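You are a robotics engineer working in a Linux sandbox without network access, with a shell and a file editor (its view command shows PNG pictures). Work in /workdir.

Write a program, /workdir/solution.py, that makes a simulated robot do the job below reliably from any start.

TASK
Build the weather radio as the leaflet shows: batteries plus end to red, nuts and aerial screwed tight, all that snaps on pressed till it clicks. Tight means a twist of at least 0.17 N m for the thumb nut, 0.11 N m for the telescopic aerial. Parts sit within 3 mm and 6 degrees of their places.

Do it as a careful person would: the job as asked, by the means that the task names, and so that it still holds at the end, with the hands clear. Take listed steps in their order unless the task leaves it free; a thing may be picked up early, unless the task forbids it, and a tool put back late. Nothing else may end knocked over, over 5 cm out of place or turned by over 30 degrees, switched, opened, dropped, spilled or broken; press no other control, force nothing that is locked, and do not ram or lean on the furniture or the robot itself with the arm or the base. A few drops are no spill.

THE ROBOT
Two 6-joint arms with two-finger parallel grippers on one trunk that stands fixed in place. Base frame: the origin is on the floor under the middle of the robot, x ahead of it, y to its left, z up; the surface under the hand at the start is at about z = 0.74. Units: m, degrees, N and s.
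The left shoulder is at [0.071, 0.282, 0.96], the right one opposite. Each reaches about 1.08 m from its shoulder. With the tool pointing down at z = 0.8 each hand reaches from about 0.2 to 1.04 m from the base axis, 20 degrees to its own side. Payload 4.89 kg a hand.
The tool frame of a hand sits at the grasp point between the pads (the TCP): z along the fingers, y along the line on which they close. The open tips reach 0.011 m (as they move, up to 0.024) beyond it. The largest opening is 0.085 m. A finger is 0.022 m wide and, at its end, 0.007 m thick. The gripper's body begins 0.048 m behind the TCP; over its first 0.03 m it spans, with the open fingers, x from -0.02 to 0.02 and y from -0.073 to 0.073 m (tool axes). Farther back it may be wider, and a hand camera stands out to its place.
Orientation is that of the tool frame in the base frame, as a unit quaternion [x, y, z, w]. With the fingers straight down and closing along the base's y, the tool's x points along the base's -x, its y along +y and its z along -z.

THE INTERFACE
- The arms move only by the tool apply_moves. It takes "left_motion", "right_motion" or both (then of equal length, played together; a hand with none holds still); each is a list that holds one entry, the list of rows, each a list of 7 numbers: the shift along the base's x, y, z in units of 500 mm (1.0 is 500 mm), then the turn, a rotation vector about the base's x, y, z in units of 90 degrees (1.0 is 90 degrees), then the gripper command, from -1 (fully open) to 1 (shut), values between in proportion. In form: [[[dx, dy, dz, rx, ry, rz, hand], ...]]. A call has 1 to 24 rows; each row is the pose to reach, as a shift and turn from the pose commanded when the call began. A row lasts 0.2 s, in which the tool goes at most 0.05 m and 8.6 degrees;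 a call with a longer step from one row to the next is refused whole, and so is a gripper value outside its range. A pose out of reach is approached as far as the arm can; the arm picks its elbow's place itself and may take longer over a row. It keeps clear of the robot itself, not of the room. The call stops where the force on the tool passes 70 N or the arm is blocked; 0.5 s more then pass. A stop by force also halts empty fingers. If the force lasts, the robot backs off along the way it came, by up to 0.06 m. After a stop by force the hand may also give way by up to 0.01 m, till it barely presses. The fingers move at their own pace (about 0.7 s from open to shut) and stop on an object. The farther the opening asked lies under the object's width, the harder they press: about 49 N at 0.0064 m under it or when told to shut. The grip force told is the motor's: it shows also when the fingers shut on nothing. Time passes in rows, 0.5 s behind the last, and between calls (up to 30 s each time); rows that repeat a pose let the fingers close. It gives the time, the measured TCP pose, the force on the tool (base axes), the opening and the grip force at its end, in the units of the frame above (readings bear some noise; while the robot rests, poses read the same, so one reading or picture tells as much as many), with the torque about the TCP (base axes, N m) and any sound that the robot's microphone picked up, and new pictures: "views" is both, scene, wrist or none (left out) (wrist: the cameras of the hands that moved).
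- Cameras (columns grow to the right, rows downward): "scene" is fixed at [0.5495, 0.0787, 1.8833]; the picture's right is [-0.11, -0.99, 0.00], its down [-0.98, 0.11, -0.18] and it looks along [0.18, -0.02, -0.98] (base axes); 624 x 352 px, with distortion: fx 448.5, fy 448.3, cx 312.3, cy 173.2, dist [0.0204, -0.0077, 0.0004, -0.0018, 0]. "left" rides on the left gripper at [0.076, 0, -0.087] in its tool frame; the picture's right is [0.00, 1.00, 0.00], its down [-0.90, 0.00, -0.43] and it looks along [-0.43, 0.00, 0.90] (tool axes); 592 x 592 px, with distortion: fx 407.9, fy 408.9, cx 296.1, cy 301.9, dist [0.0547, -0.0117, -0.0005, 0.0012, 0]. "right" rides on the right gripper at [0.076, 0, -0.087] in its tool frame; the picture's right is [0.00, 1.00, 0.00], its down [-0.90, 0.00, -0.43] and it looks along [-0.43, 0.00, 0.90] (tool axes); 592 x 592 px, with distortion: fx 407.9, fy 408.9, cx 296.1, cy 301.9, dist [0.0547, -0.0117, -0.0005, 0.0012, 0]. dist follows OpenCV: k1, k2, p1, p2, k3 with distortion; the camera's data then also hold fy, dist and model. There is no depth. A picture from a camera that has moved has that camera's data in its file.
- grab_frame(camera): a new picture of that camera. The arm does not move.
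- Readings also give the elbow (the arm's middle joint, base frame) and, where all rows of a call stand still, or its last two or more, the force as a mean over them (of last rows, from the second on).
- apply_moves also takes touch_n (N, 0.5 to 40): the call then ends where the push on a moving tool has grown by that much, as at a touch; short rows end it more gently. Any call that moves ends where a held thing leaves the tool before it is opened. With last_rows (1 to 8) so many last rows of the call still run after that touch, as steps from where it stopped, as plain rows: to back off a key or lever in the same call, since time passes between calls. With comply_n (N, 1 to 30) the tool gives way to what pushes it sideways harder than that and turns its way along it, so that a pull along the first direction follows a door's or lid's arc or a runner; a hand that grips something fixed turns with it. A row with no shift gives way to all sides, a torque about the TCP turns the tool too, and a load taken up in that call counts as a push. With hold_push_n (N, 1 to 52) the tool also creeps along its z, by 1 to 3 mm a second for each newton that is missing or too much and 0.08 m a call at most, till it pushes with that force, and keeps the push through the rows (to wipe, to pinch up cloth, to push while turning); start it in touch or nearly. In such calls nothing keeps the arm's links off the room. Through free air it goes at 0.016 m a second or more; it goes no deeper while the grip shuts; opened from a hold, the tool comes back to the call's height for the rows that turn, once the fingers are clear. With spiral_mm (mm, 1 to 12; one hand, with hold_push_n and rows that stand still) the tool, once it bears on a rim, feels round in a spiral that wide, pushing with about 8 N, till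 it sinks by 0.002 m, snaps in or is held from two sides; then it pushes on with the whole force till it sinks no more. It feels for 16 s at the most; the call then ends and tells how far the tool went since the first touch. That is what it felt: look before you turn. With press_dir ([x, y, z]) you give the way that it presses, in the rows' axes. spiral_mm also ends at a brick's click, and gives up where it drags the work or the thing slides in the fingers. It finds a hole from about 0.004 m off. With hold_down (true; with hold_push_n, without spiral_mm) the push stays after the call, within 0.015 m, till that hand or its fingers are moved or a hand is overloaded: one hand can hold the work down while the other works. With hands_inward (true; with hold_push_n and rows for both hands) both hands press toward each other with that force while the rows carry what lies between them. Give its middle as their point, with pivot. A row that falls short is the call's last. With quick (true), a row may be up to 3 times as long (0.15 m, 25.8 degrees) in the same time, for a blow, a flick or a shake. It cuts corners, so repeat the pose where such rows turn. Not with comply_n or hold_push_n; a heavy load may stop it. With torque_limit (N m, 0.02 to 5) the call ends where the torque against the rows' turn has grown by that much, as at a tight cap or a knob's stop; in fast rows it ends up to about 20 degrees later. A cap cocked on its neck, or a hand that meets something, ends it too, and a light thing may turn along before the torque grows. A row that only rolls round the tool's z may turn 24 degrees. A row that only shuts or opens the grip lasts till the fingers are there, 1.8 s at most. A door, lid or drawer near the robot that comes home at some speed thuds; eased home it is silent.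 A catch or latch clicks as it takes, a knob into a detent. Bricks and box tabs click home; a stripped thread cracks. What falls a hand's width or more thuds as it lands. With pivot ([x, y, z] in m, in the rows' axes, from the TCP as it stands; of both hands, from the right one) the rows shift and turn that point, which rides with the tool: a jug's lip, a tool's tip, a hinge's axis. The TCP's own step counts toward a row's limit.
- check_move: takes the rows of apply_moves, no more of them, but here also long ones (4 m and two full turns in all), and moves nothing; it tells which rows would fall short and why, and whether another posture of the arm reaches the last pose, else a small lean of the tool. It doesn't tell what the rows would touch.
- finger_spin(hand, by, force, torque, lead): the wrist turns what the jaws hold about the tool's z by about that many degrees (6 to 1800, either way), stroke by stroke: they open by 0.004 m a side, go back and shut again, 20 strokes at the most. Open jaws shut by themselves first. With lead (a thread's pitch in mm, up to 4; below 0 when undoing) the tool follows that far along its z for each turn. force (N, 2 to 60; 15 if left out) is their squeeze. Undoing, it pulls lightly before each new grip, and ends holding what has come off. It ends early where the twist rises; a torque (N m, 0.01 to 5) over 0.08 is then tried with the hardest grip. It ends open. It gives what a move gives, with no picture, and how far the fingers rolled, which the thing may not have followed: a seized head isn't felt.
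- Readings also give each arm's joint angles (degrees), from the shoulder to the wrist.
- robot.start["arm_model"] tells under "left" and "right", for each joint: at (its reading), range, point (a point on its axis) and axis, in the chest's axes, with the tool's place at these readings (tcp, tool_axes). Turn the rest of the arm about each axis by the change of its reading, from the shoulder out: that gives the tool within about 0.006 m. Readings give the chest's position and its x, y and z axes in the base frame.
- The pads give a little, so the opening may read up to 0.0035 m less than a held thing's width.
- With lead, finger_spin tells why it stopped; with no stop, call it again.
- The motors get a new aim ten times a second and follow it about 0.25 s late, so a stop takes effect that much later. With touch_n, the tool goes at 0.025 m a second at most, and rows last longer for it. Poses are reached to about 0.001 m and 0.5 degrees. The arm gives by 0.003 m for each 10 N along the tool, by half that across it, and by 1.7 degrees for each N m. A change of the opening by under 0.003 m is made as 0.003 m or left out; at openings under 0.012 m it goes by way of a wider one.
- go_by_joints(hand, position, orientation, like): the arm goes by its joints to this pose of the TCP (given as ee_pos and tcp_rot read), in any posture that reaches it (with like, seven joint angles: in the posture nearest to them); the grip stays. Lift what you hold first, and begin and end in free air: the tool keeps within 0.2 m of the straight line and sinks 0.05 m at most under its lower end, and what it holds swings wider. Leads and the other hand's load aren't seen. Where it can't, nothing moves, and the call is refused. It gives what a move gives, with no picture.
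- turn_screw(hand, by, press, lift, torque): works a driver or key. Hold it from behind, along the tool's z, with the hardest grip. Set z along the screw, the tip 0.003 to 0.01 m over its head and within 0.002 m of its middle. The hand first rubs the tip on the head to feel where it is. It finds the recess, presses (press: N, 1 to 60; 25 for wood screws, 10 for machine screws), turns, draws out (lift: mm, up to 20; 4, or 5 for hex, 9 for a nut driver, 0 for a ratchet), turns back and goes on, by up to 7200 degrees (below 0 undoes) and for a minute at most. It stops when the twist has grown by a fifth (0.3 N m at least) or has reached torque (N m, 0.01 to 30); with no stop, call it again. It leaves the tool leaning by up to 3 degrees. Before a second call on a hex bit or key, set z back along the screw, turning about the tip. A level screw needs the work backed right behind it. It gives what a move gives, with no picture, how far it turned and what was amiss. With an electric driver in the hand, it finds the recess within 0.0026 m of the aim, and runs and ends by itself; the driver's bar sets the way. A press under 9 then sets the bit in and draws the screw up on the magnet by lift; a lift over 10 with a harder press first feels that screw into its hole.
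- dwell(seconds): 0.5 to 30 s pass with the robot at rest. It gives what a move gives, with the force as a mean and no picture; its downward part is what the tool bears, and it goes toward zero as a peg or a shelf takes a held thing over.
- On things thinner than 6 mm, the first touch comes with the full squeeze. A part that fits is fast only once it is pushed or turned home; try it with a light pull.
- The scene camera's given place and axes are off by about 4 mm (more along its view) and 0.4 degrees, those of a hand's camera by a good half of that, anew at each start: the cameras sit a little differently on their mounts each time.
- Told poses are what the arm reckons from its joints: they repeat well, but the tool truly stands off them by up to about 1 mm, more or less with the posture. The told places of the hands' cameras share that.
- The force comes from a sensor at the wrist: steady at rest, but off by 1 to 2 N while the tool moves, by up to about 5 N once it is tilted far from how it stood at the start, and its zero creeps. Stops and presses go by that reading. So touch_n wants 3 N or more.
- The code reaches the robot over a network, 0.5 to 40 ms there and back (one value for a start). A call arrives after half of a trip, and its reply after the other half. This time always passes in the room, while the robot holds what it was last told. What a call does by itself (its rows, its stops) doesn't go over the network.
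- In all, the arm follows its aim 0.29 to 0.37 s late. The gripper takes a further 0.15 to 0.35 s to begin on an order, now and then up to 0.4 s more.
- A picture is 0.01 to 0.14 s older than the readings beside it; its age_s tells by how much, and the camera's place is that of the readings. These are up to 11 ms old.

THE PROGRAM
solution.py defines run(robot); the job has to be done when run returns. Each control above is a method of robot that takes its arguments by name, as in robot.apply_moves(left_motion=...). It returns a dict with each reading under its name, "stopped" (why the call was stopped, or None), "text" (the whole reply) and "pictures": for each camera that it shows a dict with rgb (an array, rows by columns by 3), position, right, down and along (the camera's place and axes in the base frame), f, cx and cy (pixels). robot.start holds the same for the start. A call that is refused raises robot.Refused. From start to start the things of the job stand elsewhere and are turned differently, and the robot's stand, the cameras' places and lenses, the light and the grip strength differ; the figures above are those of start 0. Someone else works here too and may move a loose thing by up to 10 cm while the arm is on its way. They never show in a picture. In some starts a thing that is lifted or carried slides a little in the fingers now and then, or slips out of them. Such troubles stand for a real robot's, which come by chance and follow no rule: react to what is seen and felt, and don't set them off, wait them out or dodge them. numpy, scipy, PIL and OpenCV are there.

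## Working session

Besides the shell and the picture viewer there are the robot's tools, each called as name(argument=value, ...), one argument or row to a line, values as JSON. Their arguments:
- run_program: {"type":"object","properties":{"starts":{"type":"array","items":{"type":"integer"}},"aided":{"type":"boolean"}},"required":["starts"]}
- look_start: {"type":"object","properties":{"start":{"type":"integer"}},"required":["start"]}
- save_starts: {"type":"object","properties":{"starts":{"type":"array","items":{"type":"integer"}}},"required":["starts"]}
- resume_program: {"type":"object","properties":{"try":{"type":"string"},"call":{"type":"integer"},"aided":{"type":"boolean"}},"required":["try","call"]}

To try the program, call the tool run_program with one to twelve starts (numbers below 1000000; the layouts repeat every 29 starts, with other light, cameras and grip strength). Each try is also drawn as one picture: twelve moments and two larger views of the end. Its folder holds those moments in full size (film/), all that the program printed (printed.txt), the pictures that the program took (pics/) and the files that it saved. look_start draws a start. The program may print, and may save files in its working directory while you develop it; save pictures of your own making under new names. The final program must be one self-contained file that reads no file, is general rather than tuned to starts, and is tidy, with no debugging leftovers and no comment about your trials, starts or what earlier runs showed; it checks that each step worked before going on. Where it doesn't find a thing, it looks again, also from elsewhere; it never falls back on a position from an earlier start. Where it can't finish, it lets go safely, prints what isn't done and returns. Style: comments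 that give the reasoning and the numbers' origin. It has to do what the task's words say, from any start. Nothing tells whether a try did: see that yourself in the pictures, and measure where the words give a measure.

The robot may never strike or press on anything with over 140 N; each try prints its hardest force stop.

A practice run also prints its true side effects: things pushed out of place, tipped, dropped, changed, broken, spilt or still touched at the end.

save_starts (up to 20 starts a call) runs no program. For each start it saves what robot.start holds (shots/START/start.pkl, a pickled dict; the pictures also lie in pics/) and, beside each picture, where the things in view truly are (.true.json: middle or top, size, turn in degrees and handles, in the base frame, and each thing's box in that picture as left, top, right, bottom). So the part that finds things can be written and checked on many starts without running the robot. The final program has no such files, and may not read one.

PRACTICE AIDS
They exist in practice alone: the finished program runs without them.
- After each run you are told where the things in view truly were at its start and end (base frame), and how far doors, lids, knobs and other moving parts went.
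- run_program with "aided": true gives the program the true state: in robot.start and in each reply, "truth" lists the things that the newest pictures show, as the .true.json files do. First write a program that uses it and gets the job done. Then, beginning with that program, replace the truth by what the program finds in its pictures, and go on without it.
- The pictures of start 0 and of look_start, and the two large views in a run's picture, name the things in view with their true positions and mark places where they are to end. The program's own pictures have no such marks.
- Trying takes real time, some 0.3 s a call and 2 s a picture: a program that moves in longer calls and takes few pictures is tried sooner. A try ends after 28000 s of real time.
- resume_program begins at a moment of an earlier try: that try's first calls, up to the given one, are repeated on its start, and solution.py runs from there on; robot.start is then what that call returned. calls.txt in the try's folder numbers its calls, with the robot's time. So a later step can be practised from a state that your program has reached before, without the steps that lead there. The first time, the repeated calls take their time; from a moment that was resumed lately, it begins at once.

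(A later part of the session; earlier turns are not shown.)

```bash
cd /workdir; cat > dev/base.py <<'E'
import numpy as np, cv2, pickle, time
from scipy.spatial.transform import Rotation as Rot

def down(yaw=0.0, pitch=0.0):
    """tool pointing down; yaw about base z; pitch>0 swings the fingers forward (away from the camera side)"""
    return Rot.from_euler('z', yaw, degrees=True) * Rot.from_euler('y', -pitch, degrees=True) * Rot.from_quat([0, 1, 0, 0])

class Bot:
    def __init__(s, robot):
        s.r = robot; s.last = robot.start; s.grip = {'left': -1.0, 'right': -1.0}; s.n = 0
    def pos(s, h): return np.array(s.last[h + '_ee_pos'])
    def rot(s, h): return Rot.from_quat(s.last[h + '_tcp_rot'])
    def move(s, h, p=None, R=None, w=None, step=0.045, astep=8.0, **kw):
        p0, R0 = s.pos(h), s.rot(h)
        p = p0 if p is None else np.array(p, float); R = R0 if R is None else R
        if w is not None: s.grip[h] = float(np.clip(1 - 2 * w / 0.085, -1, 1))
        d = p - p0; rv = (R * R0.inv()).as_rotvec(degrees=True)
        n = int(max(1, np.ceil(np.linalg.norm(d) / step), np.ceil(np.linalg.norm(rv) / astep)))
        done = 0
        while done < n:
            k = min(24, n - done)
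            rows = [[*(d * (i + 1) / n / 0.5), *(rv * (i + 1) / n / 90), s.grip[h]] for i in range(k)]
            s.last = s.r.apply_moves(**{h + '_motion': [[[float(x) for x in r] for r in rows]]}, **kw)
            done += k
            if s.last['stopped']:
                print('stopped', s.last['stopped']); break
        return s.last
    def shot(s, h, name=None):
        r = s.r.grab_frame(camera=h)
        pic = r['pictures'][h]
        d = dict(pic); d['tcp'] = s.pos(h) if h != 'scene' else None; d['quat'] = s.rot(h).as_quat() if h != 'scene' else None; d['truth'] = r.get('truth')
        pickle.dump(d, open(f'{name or s.n}.pkl', 'wb')); s.n += 1
        return pic
    def look(s, h, target, dist, yaw=0.0, elev=90.0):
        """camera looks at target from dist; elev 90 = straight down"""
        R = down(yaw, (90 - elev) - 25.5)
        along = R.apply([-0.4305, 0, 0.9026])
        cam = np.array(target) - dist * along
        s.move(h, cam - R.apply([0.076, 0, -0.087]), R)
E
cat > dev/e1.py <<'E'
def run(robot):
    b = Bot(robot)
    b.move('right', [0.55,-0.45,1.05])
    b.look('left', [1.1,0.06,0.85], 0.42, 0, 45); b.shot('left','leaf_a')
    print(b.last['text'])
    b.look('left', [1.1,0.06,0.85], 0.30, 0, 45); b.shot('left','leaf_b')
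    b.look('left', [0.815,0.045,0.76], 0.30, 0, 90); b.shot('left','ch_a')
    print(b.last['text'])
    r=robot.grab_frame(camera='scene'); print(r.keys(), r['text'])
E
cat dev/base.py dev/e1.py > solution.py
```

```text
(no output)
```

run_program(
  starts=[0],
  aided=true,
)

```text
start 0: the program ran to its end; ended at 7 s after 8 calls; force stops 0; side effects: none; picture: runs/004_start0/film.png
truly, at the start (base frame, m): radio chassis middle [0.815, 0.045, 0.769], turned -90.0 degrees; loudspeaker middle [0.684, 0.011, 0.756], turned -25.0 degrees; dynamo middle [0.741, -0.285, 0.766], turned 19.0 degrees; tuner board middle [0.684, 0.426, 0.76], turned 171.0 degrees; radio panel middle [0.875, 0.357, 0.754], turned 72.0 degrees; ferrite rod middle [0.714, -0.365, 0.748], turned 44.0 degrees; radio battery middle [0.953, 0.077, 0.753], turned -106.0 degrees; radio battery middle [0.677, 0.078, 0.753], turned 178.0 degrees; radio battery middle [0.884, -0.364, 0.753], turned 33.0 degrees; battery lid middle [0.945, -0.215, 0.752], turned 0.0 degrees; thumb nut middle [0.616, -0.004, 0.748], turned -154.0 degrees; thumb nut middle [0.734, -0.2, 0.748], turned 36.0 degrees; telescopic aerial middle [0.664, -0.248, 0.815], turned -80.0 degrees; small knob middle [0.954, -0.028, 0.749], turned -105.0 degrees; small knob middle [0.95, 0.171, 0.749], turned -15.0 degrees; tuning knob middle [0.612, 0.112, 0.749], turned 38.0 degrees
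truly, at the end (base frame, m): radio chassis middle [0.815, 0.045, 0.769], turned -90.0 degrees; loudspeaker middle [0.684, 0.011, 0.756], turned -25.0 degrees; dynamo middle [0.741, -0.285, 0.766], turned 19.0 degrees; tuner board middle [0.684, 0.426, 0.76], turned 171.0 degrees; radio panel middle [0.875, 0.357, 0.754], turned 72.0 degrees; ferrite rod middle [0.714, -0.365, 0.748], turned 44.0 degrees; radio battery middle [0.953, 0.077, 0.753], turned -106.0 degrees; radio battery middle [0.677, 0.078, 0.753], turned 178.0 degrees; radio battery middle [0.884, -0.364, 0.753], turned 33.0 degrees; battery lid middle [0.945, -0.215, 0.752], turned 0.0 degrees; thumb nut middle [0.616, -0.004, 0.748], turned -154.0 degrees; thumb nut middle [0.734, -0.2, 0.748], turned 36.0 degrees; telescopic aerial middle [0.664, -0.248, 0.815], turned -80.0 degrees; small knob middle [0.954, -0.028, 0.749], turned -105.0 degrees; small knob middle [0.95, 0.171, 0.749], turned -15.0 degrees; tuning knob middle [0.612, 0.112, 0.749], turned 38.0 degrees
time_s: 4.7
left_ee_pos: [0.9038, 0.0599, 1.0907]
left_tcp_rot: [-0.002, 0.985, -0.001, 0.17]
left_force: [0.1, 0.5, 0.6]
left_wrist_torque: [-0.05, 0.07, -0.03]
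left_grip_width: 0.0853
left_grasp_force: 0.0
left_joint angles: [16.1, 57.5, 0.0, 18.1, 94.5, 95.4, 15.5]
left_elbow: [0.4019, 0.3141, 1.189]
right_ee_pos: [0.55, -0.4501, 1.0502]
right_tcp_rot: [0.0, 1.0, 0.0, 0.0]
right_force: [0.1, -0.2, 0.1]
right_wrist_torque: [0.01, 0.04, 0.01]
right_grip_width: 0.0853
right_grasp_force: 0.0
right_joint angles: [-19.3, -1.1, 0.0, 104.8, 103.7, 90.0, -19.3]
right_elbow: [0.0541, -0.411, 1.3852]
left joints allow a turn about the tool's z of: [190.0, -160.0]
chest position: [-0.0002, 0.0, 0.9599]
chest axes: [[1.0, -0.0001, 0.0001], [0.0001, 1.0, 0.0], [-0.0001, 0.0, 1.0]]
time_s: 6.8
left_ee_pos: [0.9261, 0.0607, 1.0574]
left_tcp_rot: [0.002, 0.987, 0.001, 0.162]
left_force: [0.5, -0.1, 0.5]
left_wrist_torque: [0.03, 0.1, -0.01]
left_grip_width: 0.0853
left_grasp_force: 0.0
left_joint angles: [15.6, 67.3, 0.0, 3.0, 88.3, 94.9, 14.5]
left_elbow: [0.4361, 0.3081, 1.124]
left hand out of reach, approached as far as the arm can: row 1 (row 1: joint 3 at its end (1 is at the shoulder); short by 0.018 m and 6.0 degrees)
right_ee_pos: [0.5501, -0.4498, 1.0502]
right_tcp_rot: [0.0, 1.0, 0.0, 0.0]
right_force: [0.2, -0.1, -0.1]
right_wrist_torque: [0.0, 0.03, 0.01]
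right_grip_width: 0.0853
right_grasp_force: 0.1
right_joint angles: [-19.3, -1.1, 0.0, 104.8, 103.7, 90.0, -19.3]
right_elbow: [0.0541, -0.411, 1.3852]
left joints allow a turn about the tool's z of: [190.0, -160.0]
chest position: [-0.0001, 0.0, 0.9599]
chest axes: [[1.0, 0.0, 0.0], [0.0, 1.0, 0.0], [0.0, 0.0, 1.0]]
dict_keys(['stopped', 'text', 'taken', 'truth', 'pictures']) taken
```

```bash
cd /workdir; ls -R runs/004_start0; cat runs/004_start0/calls.txt; cat > dev/v.py <<'E'
import pickle,sys,cv2,numpy as np
# usage: v.py scale cols files...
sc=float(sys.argv[1]); cols=int(sys.argv[2]); ims=[]
for f in sys.argv[3:]:
    im=pickle.load(open(f,'rb'))['rgb'][:,:,::-1] if f.endswith('pkl') else cv2.imread(f)
    im=cv2.resize(im,None,fx=sc,fy=sc,interpolation=cv2.INTER_CUBIC if sc>1 else cv2.INTER_AREA)
    cv2.putText(im,f.split('/')[-1][:-4],(4,16),0,0.5,(0,255,255),1)
    ims.append(im)
H=max(i.shape[0] for i in ims);W=max(i.shape[1] for i in ims)
ims=[cv2.copyMakeBorder(i,0,H-i.shape[0],0,W-i.shape[1],0) for i in ims]
while len(ims)%cols: ims.append(ims[0]*0)
cv2.imwrite('/workdir/dev/m.png',np.vstack([np.hstack(ims[i:i+cols]) for i in range(0,len(ims),cols)]))
E
python3 dev/v.py 1.5 2 $(find runs/004_start0 -name 'leaf*.pkl')
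```

```text
runs/004_start0:
calls.txt
ch_a.pkl
film
film.png
leaf_a.pkl
leaf_b.pkl
pics
printed.txt
solution.py

runs/004_start0/film:
00_0s.png
01_0s.png
02_6s.png
03_6s.png
04_6s.png
05_6s.png
06_7s.png
07_7s.png
08_7s.png
09_7s.png
10_7s.png
11_7s.png

runs/004_start0/pics:
000_left.json
000_left.png
000_right.json
000_right.png
000_scene.json
000_scene.png
003_left.json
003_left.png
006_left.json
006_left.png
008_left.json
008_left.png
009_scene.json
009_scene.png
1 1.9 s apply_moves
2 4.7 s apply_moves
3 4.7 s grab_frame
4 5.9 s apply_moves
5 5.9 s grab_frame
6 6.8 s apply_moves
7 6.8 s grab_frame
8 6.8 s grab_frame
```

View /workdir/dev/m.png

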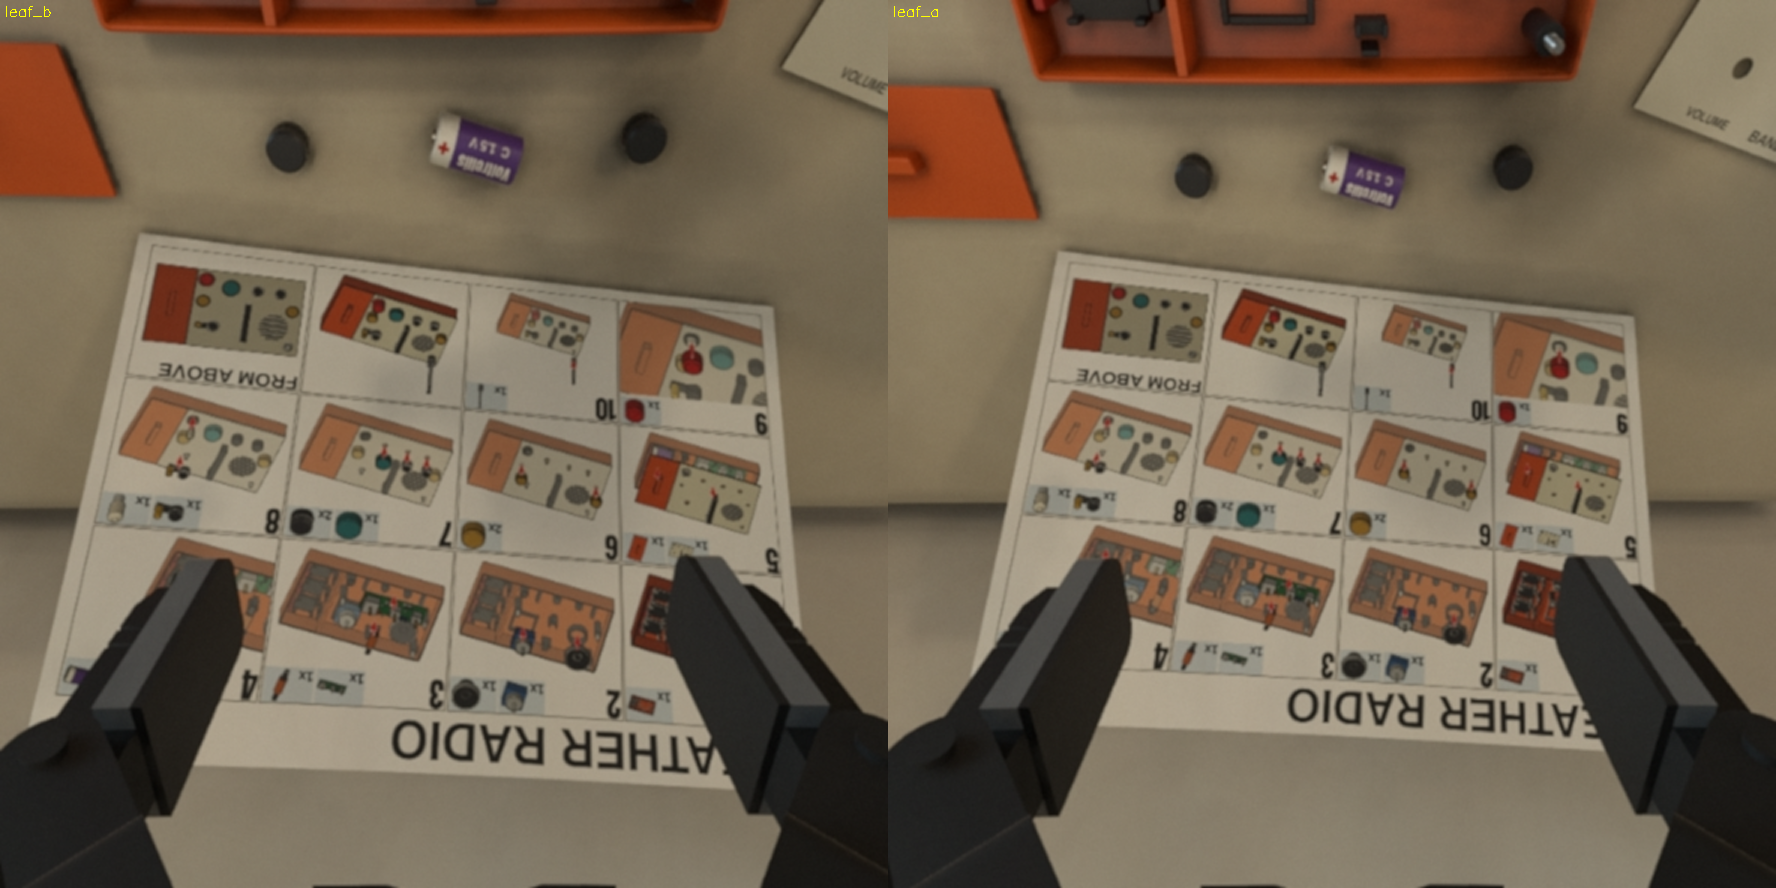

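```bash
cd /workdir; cat > dev/geo.py <<'E'
import numpy as np, cv2, pickle
def load(f): return pickle.load(open(f,'rb'))
def K(p): return np.array([[p['f'],0,p['cx']],[0,p['fy'],p['cy']],[0,0,1.]])
def Rm(p): return np.array([p['right'],p['down'],p['along']])
def ray(p,uv):
    n=cv2.undistortPoints(np.array(uv,float).reshape(-1,1,2),K(p),np.array(p['dist'],float)).reshape(-1,2)
    d=np.c_[n,np.ones(len(n))]@Rm(p); return d/np.linalg.norm(d,axis=1)[:,None]
def onz(p,uv,z):
    d=ray(p,uv); c=np.array(p['position']); return c+d*((z-c[2])/d[:,2])[:,None]
def proj(p,X):
    X=np.array(X,float).reshape(-1,3); c=(X-p['position'])@Rm(p).T
    x,y=c[:,0]/c[:,2],c[:,1]/c[:,2]; k1,k2,p1,p2,k3=p['dist']; r=x*x+y*y; g=1+k1*r+k2*r*r
    return np.c_[(x*g+2*p1*x*y+p2*(r+2*x*x))*p['f']+p['cx'],(y*g+p1*(r+2*y*y)+2*p2*x*y)*p['fy']+p['cy']]
def tri(obs):
    A=np.zeros((3,3));b=np.zeros(3)
    for p,uv in obs:
        d=ray(p,uv)[0];M=np.eye(3)-np.outer(d,d);A+=M;b+=M@p['position']
    X=np.linalg.solve(A,b); return X,[np.round(proj(p,X)[0]-uv,1) for p,uv in obs]
E
cd dev; python3 -c "
from geo import *
a=load('../runs/004_start0/leaf_a.pkl');b=load('../runs/004_start0/leaf_b.pkl');s=load('../shots/0/start.pkl')['pictures']['scene']
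print(onz(b,[[140/1.5,234/1.5],[773/1.5,307/1.5]],0.745))
print(onz(s,[[209,69],[371,72]],0.745))
print(tri([(b,np.array([440,738])/1.5),(a,np.array([1333-888,703])/1.5)]))
print(a['position'],b['position'])
print(tri([(b,np.array([432,372])/1.5),(s,np.array([298,58]))]))
print(tri([(b,np.array([340,500])/1.5),(s,np.array([310,27]))]))
"
```

```text
[[ 1.010473   -0.13040118  0.745     ]
 [ 1.06066146  0.28594067  0.745     ]]
[[ 1.07286345  0.29892512  0.745     ]
 [ 1.01607718 -0.13309293  0.745     ]]
(array([1.16094117, 0.06009327, 0.99558292]), [array([0.8, 0.1]), array([-0.7, -0.1])])
[0.8029 0.059  1.1465] [0.8291 0.0604 1.117 ]
(array([1.01983176, 0.05741375, 0.87009215]), [array([3.6, 0. ]), array([ 1.1, -0.1])])
(array([1.06847073, 0.01673611, 0.91656594]), [array([11.1,  3.3]), array([3.7, 0.9])])
```

```bash
cd /workdir; cat > dev/e1.py <<'E'
def run(robot):
    b = Bot(robot)
    b.move('right', [0.55,-0.55,1.05])
    o=np.array([1.012,-0.131,0.742]); u=np.array([0.13,0.99,0]); v=np.array([0.495,-0.065,0.866])
    b.look('left', o+u*0.32+v*0.2, 0.3, -7, 35)
    k=0
    for j,vv in enumerate([0.235,0.15,0.08]):
        for uu in ([0.31,0.11] if j%2==0 else [0.11,0.31]):
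            b.look('left', o+u*uu+v*vv, 0.17, -7, 40); b.shot('left',f'leaf_{j}_{uu}')
            print(b.pos('left'), b.last['stopped'])
    b.move('left',[0.75,0.3,1.0],down())
E
cat dev/base.py dev/e1.py > solution.py
```

```text
(no output)
```

run_program(
  starts=[0],
)

```text
start 0: the program ran to its end; ended at 13 s after 15 calls; force stops 0; side effects: none; picture: runs/005_start0/film.png
truly, at the start (base frame, m): radio chassis middle [0.815, 0.045, 0.769], turned -90.0 degrees; loudspeaker middle [0.684, 0.011, 0.756], turned -25.0 degrees; dynamo middle [0.741, -0.285, 0.766], turned 19.0 degrees; tuner board middle [0.684, 0.426, 0.76], turned 171.0 degrees; radio panel middle [0.875, 0.357, 0.754], turned 72.0 degrees; ferrite rod middle [0.714, -0.365, 0.748], turned 44.0 degrees; radio battery middle [0.953, 0.077, 0.753], turned -106.0 degrees; radio battery middle [0.677, 0.078, 0.753], turned 178.0 degrees; radio battery middle [0.884, -0.364, 0.753], turned 33.0 degrees; battery lid middle [0.945, -0.215, 0.752], turned 0.0 degrees; thumb nut middle [0.616, -0.004, 0.748], turned -154.0 degrees; thumb nut middle [0.734, -0.2, 0.748], turned 36.0 degrees; telescopic aerial middle [0.664, -0.248, 0.815], turned -80.0 degrees; small knob middle [0.954, -0.028, 0.749], turned -105.0 degrees; small knob middle [0.95, 0.171, 0.749], turned -15.0 degrees; tuning knob middle [0.612, 0.112, 0.749], turned 38.0 degrees
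truly, at the end (base frame, m): radio chassis middle [0.815, 0.045, 0.769], turned -90.0 degrees; loudspeaker middle [0.684, 0.011, 0.756], turned -25.0 degrees; dynamo middle [0.741, -0.285, 0.766], turned 19.0 degrees; tuner board middle [0.684, 0.426, 0.76], turned 171.0 degrees; radio panel middle [0.875, 0.357, 0.754], turned 72.0 degrees; ferrite rod middle [0.714, -0.365, 0.748], turned 44.0 degrees; radio battery middle [0.953, 0.077, 0.753], turned -106.0 degrees; radio battery middle [0.677, 0.078, 0.753], turned 178.0 degrees; radio battery middle [0.884, -0.364, 0.753], turned 33.0 degrees; battery lid middle [0.945, -0.215, 0.752], turned 0.0 degrees; thumb nut middle [0.616, -0.004, 0.748], turned -154.0 degrees; thumb nut middle [0.734, -0.2, 0.748], turned 36.0 degrees; telescopic aerial middle [0.664, -0.248, 0.815], turned -80.0 degrees; small knob middle [0.954, -0.028, 0.749], turned -105.0 degrees; small knob middle [0.95, 0.171, 0.749], turned -15.0 degrees; tuning knob middle [0.612, 0.112, 0.749], turned 38.0 degrees
[1.0259 0.188  1.0454] None
[1.0258 0.1849 1.0442] None
[1.0254 0.1764 1.0385] None
[1.0273 0.1761 1.0352] None
[1.035  0.1766 0.9945] None
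[1.0332 0.1597 0.9832] None
```

```bash
cd /workdir; python3 - <<'E'
import pickle,cv2,numpy as np
ims=[cv2.resize(pickle.load(open(f'runs/005_start0/{n}.pkl','rb'))['rgb'][::-1,::-1,::-1],None,fx=1.5,fy=1.5,interpolation=cv2.INTER_CUBIC) for n in ['leaf_0_0.31','leaf_2_0.11']]
cv2.imwrite('dev/m.png',np.hstack(ims))
E
```

```text
(no output)
```

View /workdir/dev/m.png

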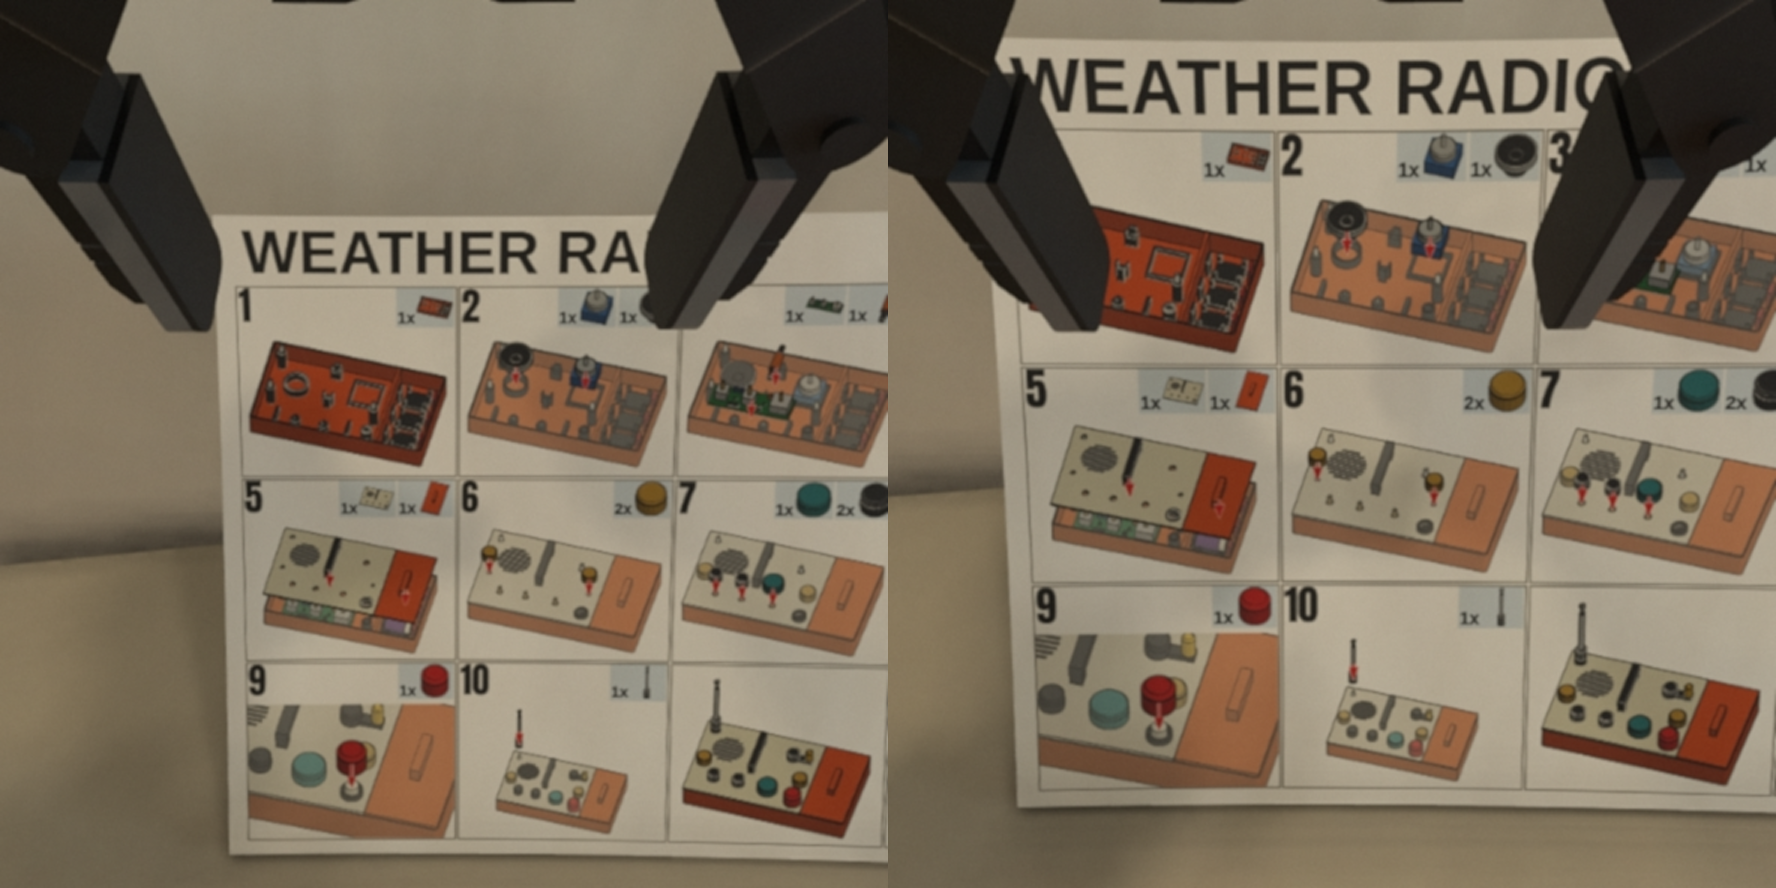

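```bash
cd /workdir; cat >> dev/base.py <<'E'

def ik(h, p, R):
    """joint angles (deg) + spare reach (m)"""
    sg = 1.0 if h == 'left' else -1.0
    M = R.as_matrix(); z = M[:, 2]
    W = np.array(p) - 0.242 * z - np.array([0.06, 0.42 * sg, 0.96])
    r = np.hypot(W[0], W[1])
    if r < 0.15: return None, -1
    hd = np.arctan2(W[1], W[0]) + sg * np.arcsin(0.134 / r)
    f = np.array([np.cos(hd), np.sin(hd), 0]); n = np.array([-np.sin(hd), np.cos(hd), 0])
    a = np.cross(z, n); s6 = np.linalg.norm(a); a /= max(s6, 1e-9)
    P = W - 0.1 * a; u, v = P @ f, P[2]; d = np.hypot(u, v)
    spare = 0.8168 - d
    c = np.clip((d * d - 0.425**2 - 0.392**2) / (2 * 0.425 * 0.392), -1, 1); q4 = np.arccos(c)
    q2 = np.arctan2(u, v) - np.arctan2(0.392 * np.sin(q4), 0.425 + 0.392 * c)
    q5 = q2 + q4 + np.arctan2(a[2], a @ f)
    q6 = np.arctan2(s6, -sg * (z @ n))
    q7 = sg * np.arctan2(-M[:, 1] @ a, -M[:, 0] @ a)
    return np.degrees([-sg * hd, q2, 0, q4, q5, q6, q7]), spare
E
cd dev; python3 -c "
from base import *
for h,p,q in [('left',[0.6434, 0.3309, 1.0047],[0.001, 1.0, -0.001, 0.001]),('right',[0.5883, -0.2118, 1.0353],[0.0, 1.0, -0.001, 0.0]),('left',[0.9038, 0.0599, 1.0907],[-0.002, 0.985, -0.001, 0.17]),('left',[0.9261, 0.0607, 1.0574],[0.002, 0.987, 0.001, 0.162])]:
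    print(np.round(ik(h,p,Rot.from_quat(q))[0],1),ik(h,p,Rot.from_quat(q))[1])
for z in [0.76,0.8,0.86,0.9,0.95,1.0]:
  o=[]
  for th in [0,10,20,30,45,60,75,90]:
    r=0.7
    while ik('right',[0.06+r,-0.42,z],down(-7,th))[1]>0: r+=0.001
    o.append(round(r,3))
  print(z,o)
"
```

```text
[ -4.5  14.    0.   94.7 108.8  89.9  -4.6] 0.26277594034924434
[  7.9   9.9   0.   95.  105.   90.1   7.9] 0.2645390259929755
[16.1 57.5  0.  18.1 94.4 95.3 15.5] 0.009911411889326871
[15.6 67.5  0.   2.7 88.1 95.  14.6] 2.064399670542727e-05
0.76 [0.926, 0.967, 1.003, 1.033, 1.062, 1.068, 1.052, 1.012]
0.8 [0.923, 0.965, 1.003, 1.034, 1.066, 1.076, 1.062, 1.026]
0.86 [0.915, 0.958, 0.998, 1.032, 1.068, 1.083, 1.074, 1.043]
0.9 [0.907, 0.951, 0.992, 1.028, 1.067, 1.085, 1.08, 1.052]
0.95 [0.894, 0.94, 0.983, 1.02, 1.063, 1.085, 1.084, 1.061]
1.0 [0.877, 0.925, 0.97, 1.009, 1.056, 1.082, 1.085, 1.066]
```

```bash
cd /workdir/dev; python3 -c "
from geo import *
s=load('../shots/0/start.pkl')['pictures']
print(onz(s['left'],[[191,300],[111,205]],0.75),onz(s['right'],[[206,260],[297,272],[360,262],[290,410]],0.75))
"; cat > e1.py <<'E'
def run(robot):
    b = Bot(robot)
    b.move('right', [0.5,-0.55,1.05])
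    def orbit(h,name,x,y,z,yaws=(-120,-45,45,120)):
        p=b.pos(h); b.move(h,[p[0],p[1],max(p[2],0.93)]); b.move(h,[x,y,0.93]) if ik(h,[x,y,0.93],b.rot(h))[1]>0 else None
        if abs(b.last[h+'_joint angles'][6]-ik(h,[x,y,z],down(yaws[0]))[0][6])>150: b.move(h,None,down(0))
        for yaw in yaws:
            q,sp=ik(h,[x,y,z],down(yaw))
            if sp<0 or abs(q[6])>172: print('skip',name,yaw); continue
            if yaw==yaws[0]: b.move(h,None,down(yaw))
            b.move(h,[x,y,z],down(yaw)); b.shot(h,f'{name}_{yaw}')
    orbit('left','board',0.684,0.426,0.82)
    orbit('left','panel',0.875,0.357,0.88)
    orbit('left','cap',0.72,0.227,0.80,(-90,90))
    orbit('left','crank',0.635,0.18,0.80)
    orbit('left','tknob',0.612,0.112,0.80,(-90,90))
    orbit('left','spk',0.684,0.011,0.81,(-90,90))
    orbit('left','nut',0.616,-0.004,0.80,(-90,90))
    orbit('left','chA',0.815,0.12,0.84,(-135,-90,0,90))
    orbit('left','chB',0.815,0.03,0.84,(-135,-90,0,90))
    b.move('left',[0.7,0.2,1.0],down());b.move('left',[0.55,0.5,1.0],down())
    orbit('right','chC',0.815,-0.05,0.84,(-90,0,90,135))
    orbit('right','dyn',0.741,-0.285,0.90,(0,))
    orbit('right','rod',0.714,-0.375,0.80,(-90,0,90))
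    orbit('right','bat',0.884,-0.364,0.80,(-57,33,123))
    orbit('right','lid',0.94,-0.225,0.83,(-90,0,90))
    orbit('right','bulb',0.64,-0.31,0.90,(0,90))
E
cat base.py e1.py > ../solution.py
```

```text
[[0.72855581 0.23245779 0.75      ]
 [0.6421575  0.17679529 0.75      ]] [[ 0.64708493 -0.29785893  0.75      ]
 [ 0.65922942 -0.21018     0.75      ]
 [ 0.64890958 -0.14940716  0.75      ]
 [ 0.82944241 -0.21795843  0.75      ]]
```

run_program(
  starts=[0],
  aided=true,
)

```text
start 0: the program ran to its end; ended at 238 s after 142 calls; force stops 0; side effects: none; picture: runs/006_start0/film.png
truly, at the start (base frame, m): radio chassis middle [0.815, 0.045, 0.769], turned -90.0 degrees; loudspeaker middle [0.684, 0.011, 0.756], turned -25.0 degrees; dynamo middle [0.741, -0.285, 0.766], turned 19.0 degrees; tuner board middle [0.684, 0.426, 0.76], turned 171.0 degrees; radio panel middle [0.875, 0.357, 0.754], turned 72.0 degrees; ferrite rod middle [0.714, -0.365, 0.748], turned 44.0 degrees; radio battery middle [0.953, 0.077, 0.753], turned -106.0 degrees; radio battery middle [0.677, 0.078, 0.753], turned 178.0 degrees; radio battery middle [0.884, -0.364, 0.753], turned 33.0 degrees; battery lid middle [0.945, -0.215, 0.752], turned 0.0 degrees; thumb nut middle [0.616, -0.004, 0.748], turned -154.0 degrees; thumb nut middle [0.734, -0.2, 0.748], turned 36.0 degrees; telescopic aerial middle [0.664, -0.248, 0.815], turned -80.0 degrees; small knob middle [0.954, -0.028, 0.749], turned -105.0 degrees; small knob middle [0.95, 0.171, 0.749], turned -15.0 degrees; tuning knob middle [0.612, 0.112, 0.749], turned 38.0 degrees
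truly, at the end (base frame, m): radio chassis middle [0.815, 0.045, 0.769], turned -90.0 degrees; loudspeaker middle [0.684, 0.011, 0.756], turned -25.0 degrees; dynamo middle [0.741, -0.285, 0.766], turned 19.0 degrees; tuner board middle [0.684, 0.426, 0.76], turned 171.0 degrees; radio panel middle [0.875, 0.357, 0.754], turned 72.0 degrees; ferrite rod middle [0.714, -0.365, 0.748], turned 44.0 degrees; radio battery middle [0.953, 0.077, 0.753], turned -106.0 degrees; radio battery middle [0.677, 0.078, 0.753], turned 178.0 degrees; radio battery middle [0.884, -0.364, 0.753], turned 33.0 degrees; battery lid middle [0.945, -0.215, 0.752], turned 0.0 degrees; thumb nut middle [0.616, -0.004, 0.748], turned -154.0 degrees; thumb nut middle [0.734, -0.2, 0.748], turned 36.0 degrees; telescopic aerial middle [0.664, -0.248, 0.815], turned -80.0 degrees; small knob middle [0.954, -0.028, 0.749], turned -105.0 degrees; small knob middle [0.95, 0.171, 0.749], turned -15.0 degrees; tuning knob middle [0.612, 0.112, 0.749], turned 38.0 degrees
```

```bash
cd /workdir; cat runs/006_start0/printed.txt; cd runs/006_start0; ls *.pkl | tr '\n' ' '; python3 ../../dev/v.py 1 3 chA_-90.pkl chA_0.pkl chA_90.pkl chB_-90.pkl chC_0.pkl chC_90.pkl
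```

```text
bat_-57.pkl bat_123.pkl bat_33.pkl board_-120.pkl board_-45.pkl board_120.pkl board_45.pkl bulb_0.pkl bulb_90.pkl cap_-90.pkl cap_90.pkl chA_-135.pkl chA_-90.pkl chA_0.pkl chA_90.pkl chB_-135.pkl chB_-90.pkl chB_0.pkl chB_90.pkl chC_-90.pkl chC_0.pkl chC_135.pkl chC_90.pkl crank_-120.pkl crank_-45.pkl crank_120.pkl crank_45.pkl dyn_0.pkl lid_-90.pkl lid_0.pkl lid_90.pkl nut_-90.pkl nut_90.pkl panel_-120.pkl panel_-45.pkl panel_120.pkl panel_45.pkl rod_-90.pkl rod_0.pkl rod_90.pkl spk_-90.pkl spk_90.pkl tknob_-90.pkl tknob_90.pkl 
```

View /workdir/dev/m.png

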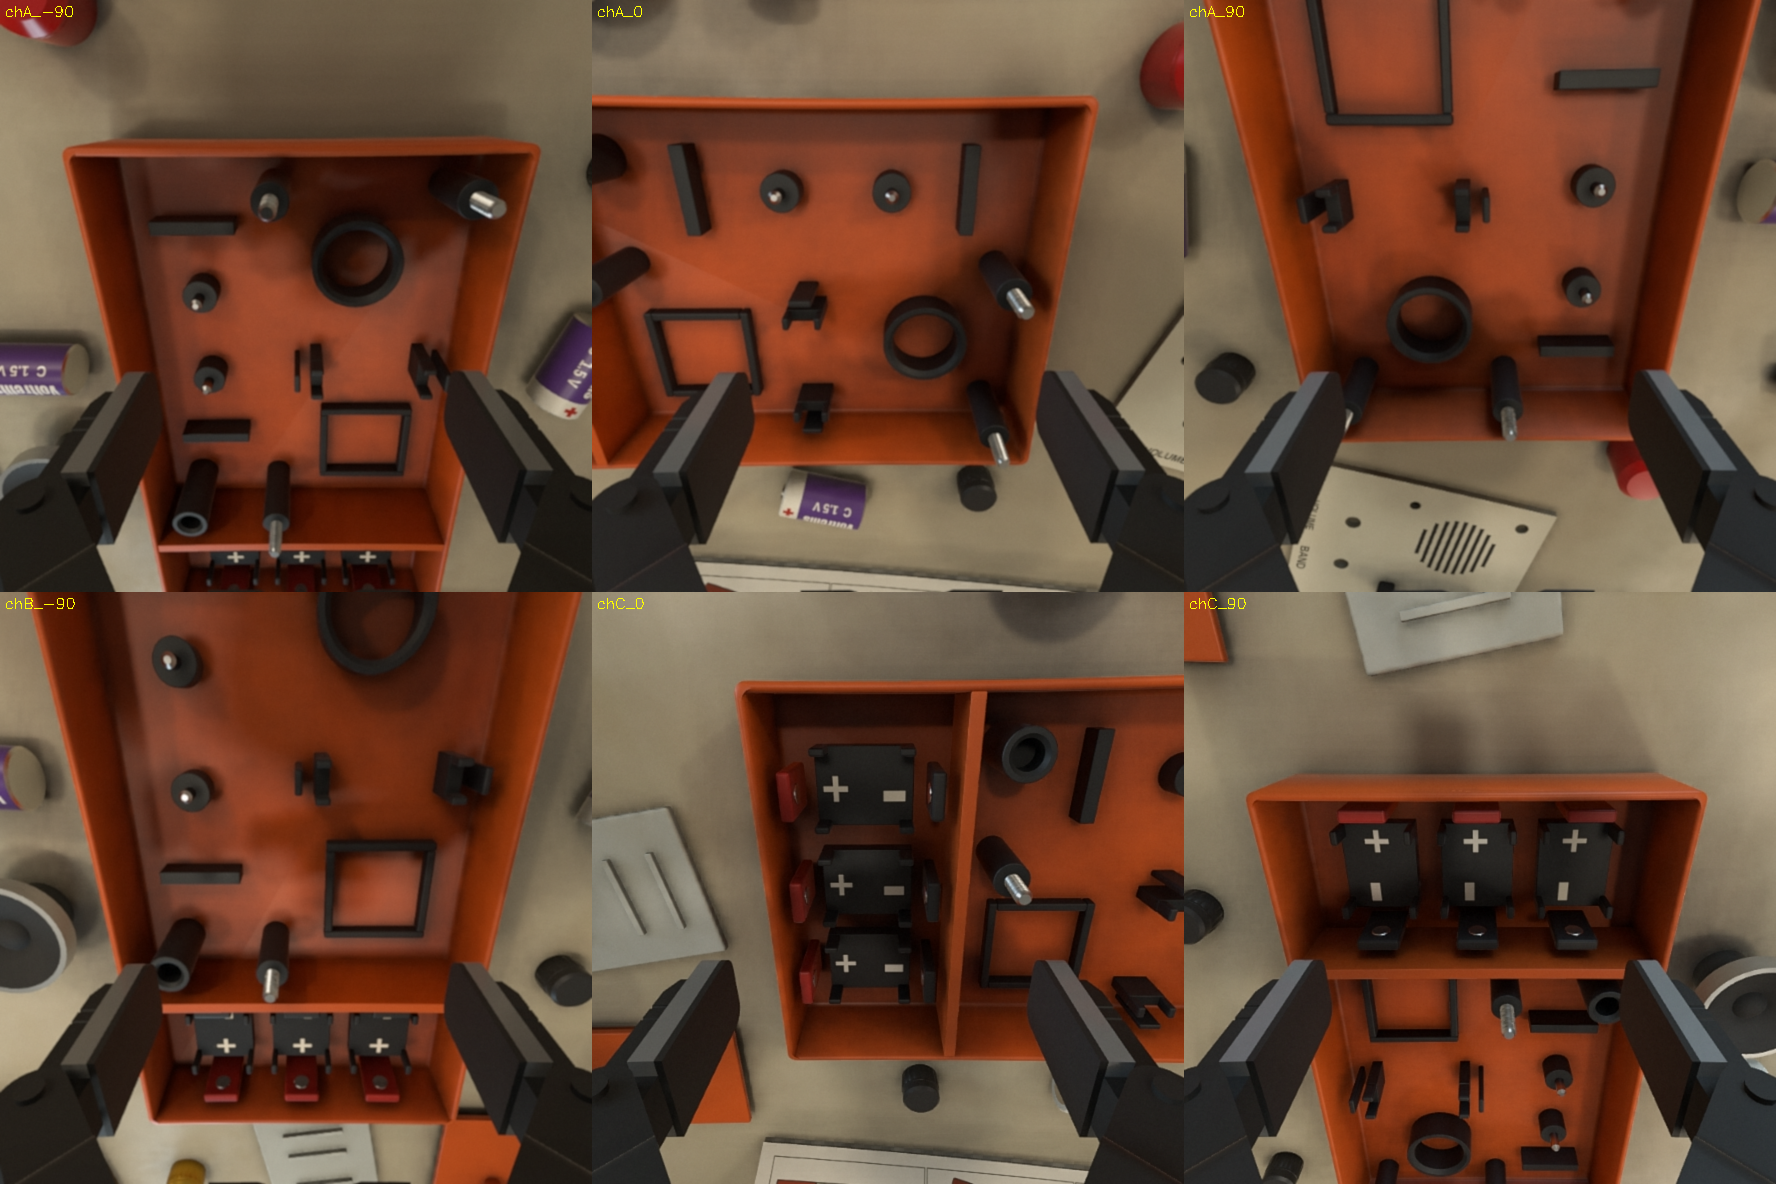

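```bash
cd /workdir/runs/006_start0; python3 ../../dev/v.py 1 3 board_-120.pkl board_-45.pkl board_120.pkl panel_-120.pkl panel_-45.pkl panel_120.pkl; cp ../../dev/m.png ../../dev/m1.png; cat > ../../dev/crop.py <<'E'
import pickle,sys,cv2,numpy as np
# crop.py half scale cols file[:cx,cy] ...
hw=int(sys.argv[1]); sc=float(sys.argv[2]); cols=int(sys.argv[3]); ims=[]
for a in sys.argv[4:]:
    f,*c=a.split(':'); c=[int(x) for x in c[0].split(',')] if c else [296,280]
    im=pickle.load(open(f,'rb'))['rgb'][:,:,::-1] if f.endswith('pkl') else cv2.imread(f)
    im=cv2.copyMakeBorder(im,hw,hw,hw,hw,0)[c[1]:c[1]+2*hw,c[0]:c[0]+2*hw]
    im=(255*(im/255.)**0.7).astype(np.uint8)
    im=cv2.resize(im,None,fx=sc,fy=sc,interpolation=cv2.INTER_CUBIC)
    cv2.putText(im,a.split('/')[-1],(4,16),0,0.5,(0,255,255),1)
    ims.append(im)
while len(ims)%cols: ims.append(ims[0]*0)
cv2.imwrite('/workdir/dev/m.png',np.vstack([np.hstack(ims[i:i+cols]) for i in range(0,len(ims),cols)]))
E
python3 ../../dev/crop.py 120 1.6 5 crank_-120.pkl crank_-45.pkl crank_45.pkl crank_120.pkl cap_90.pkl tknob_90.pkl nut_90.pkl spk_90.pkl spk_-90.pkl rod_0.pkl rod_90.pkl bat_33.pkl dyn_0.pkl bulb_90.pkl lid_90.pkl
```

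```text
(no output)
```

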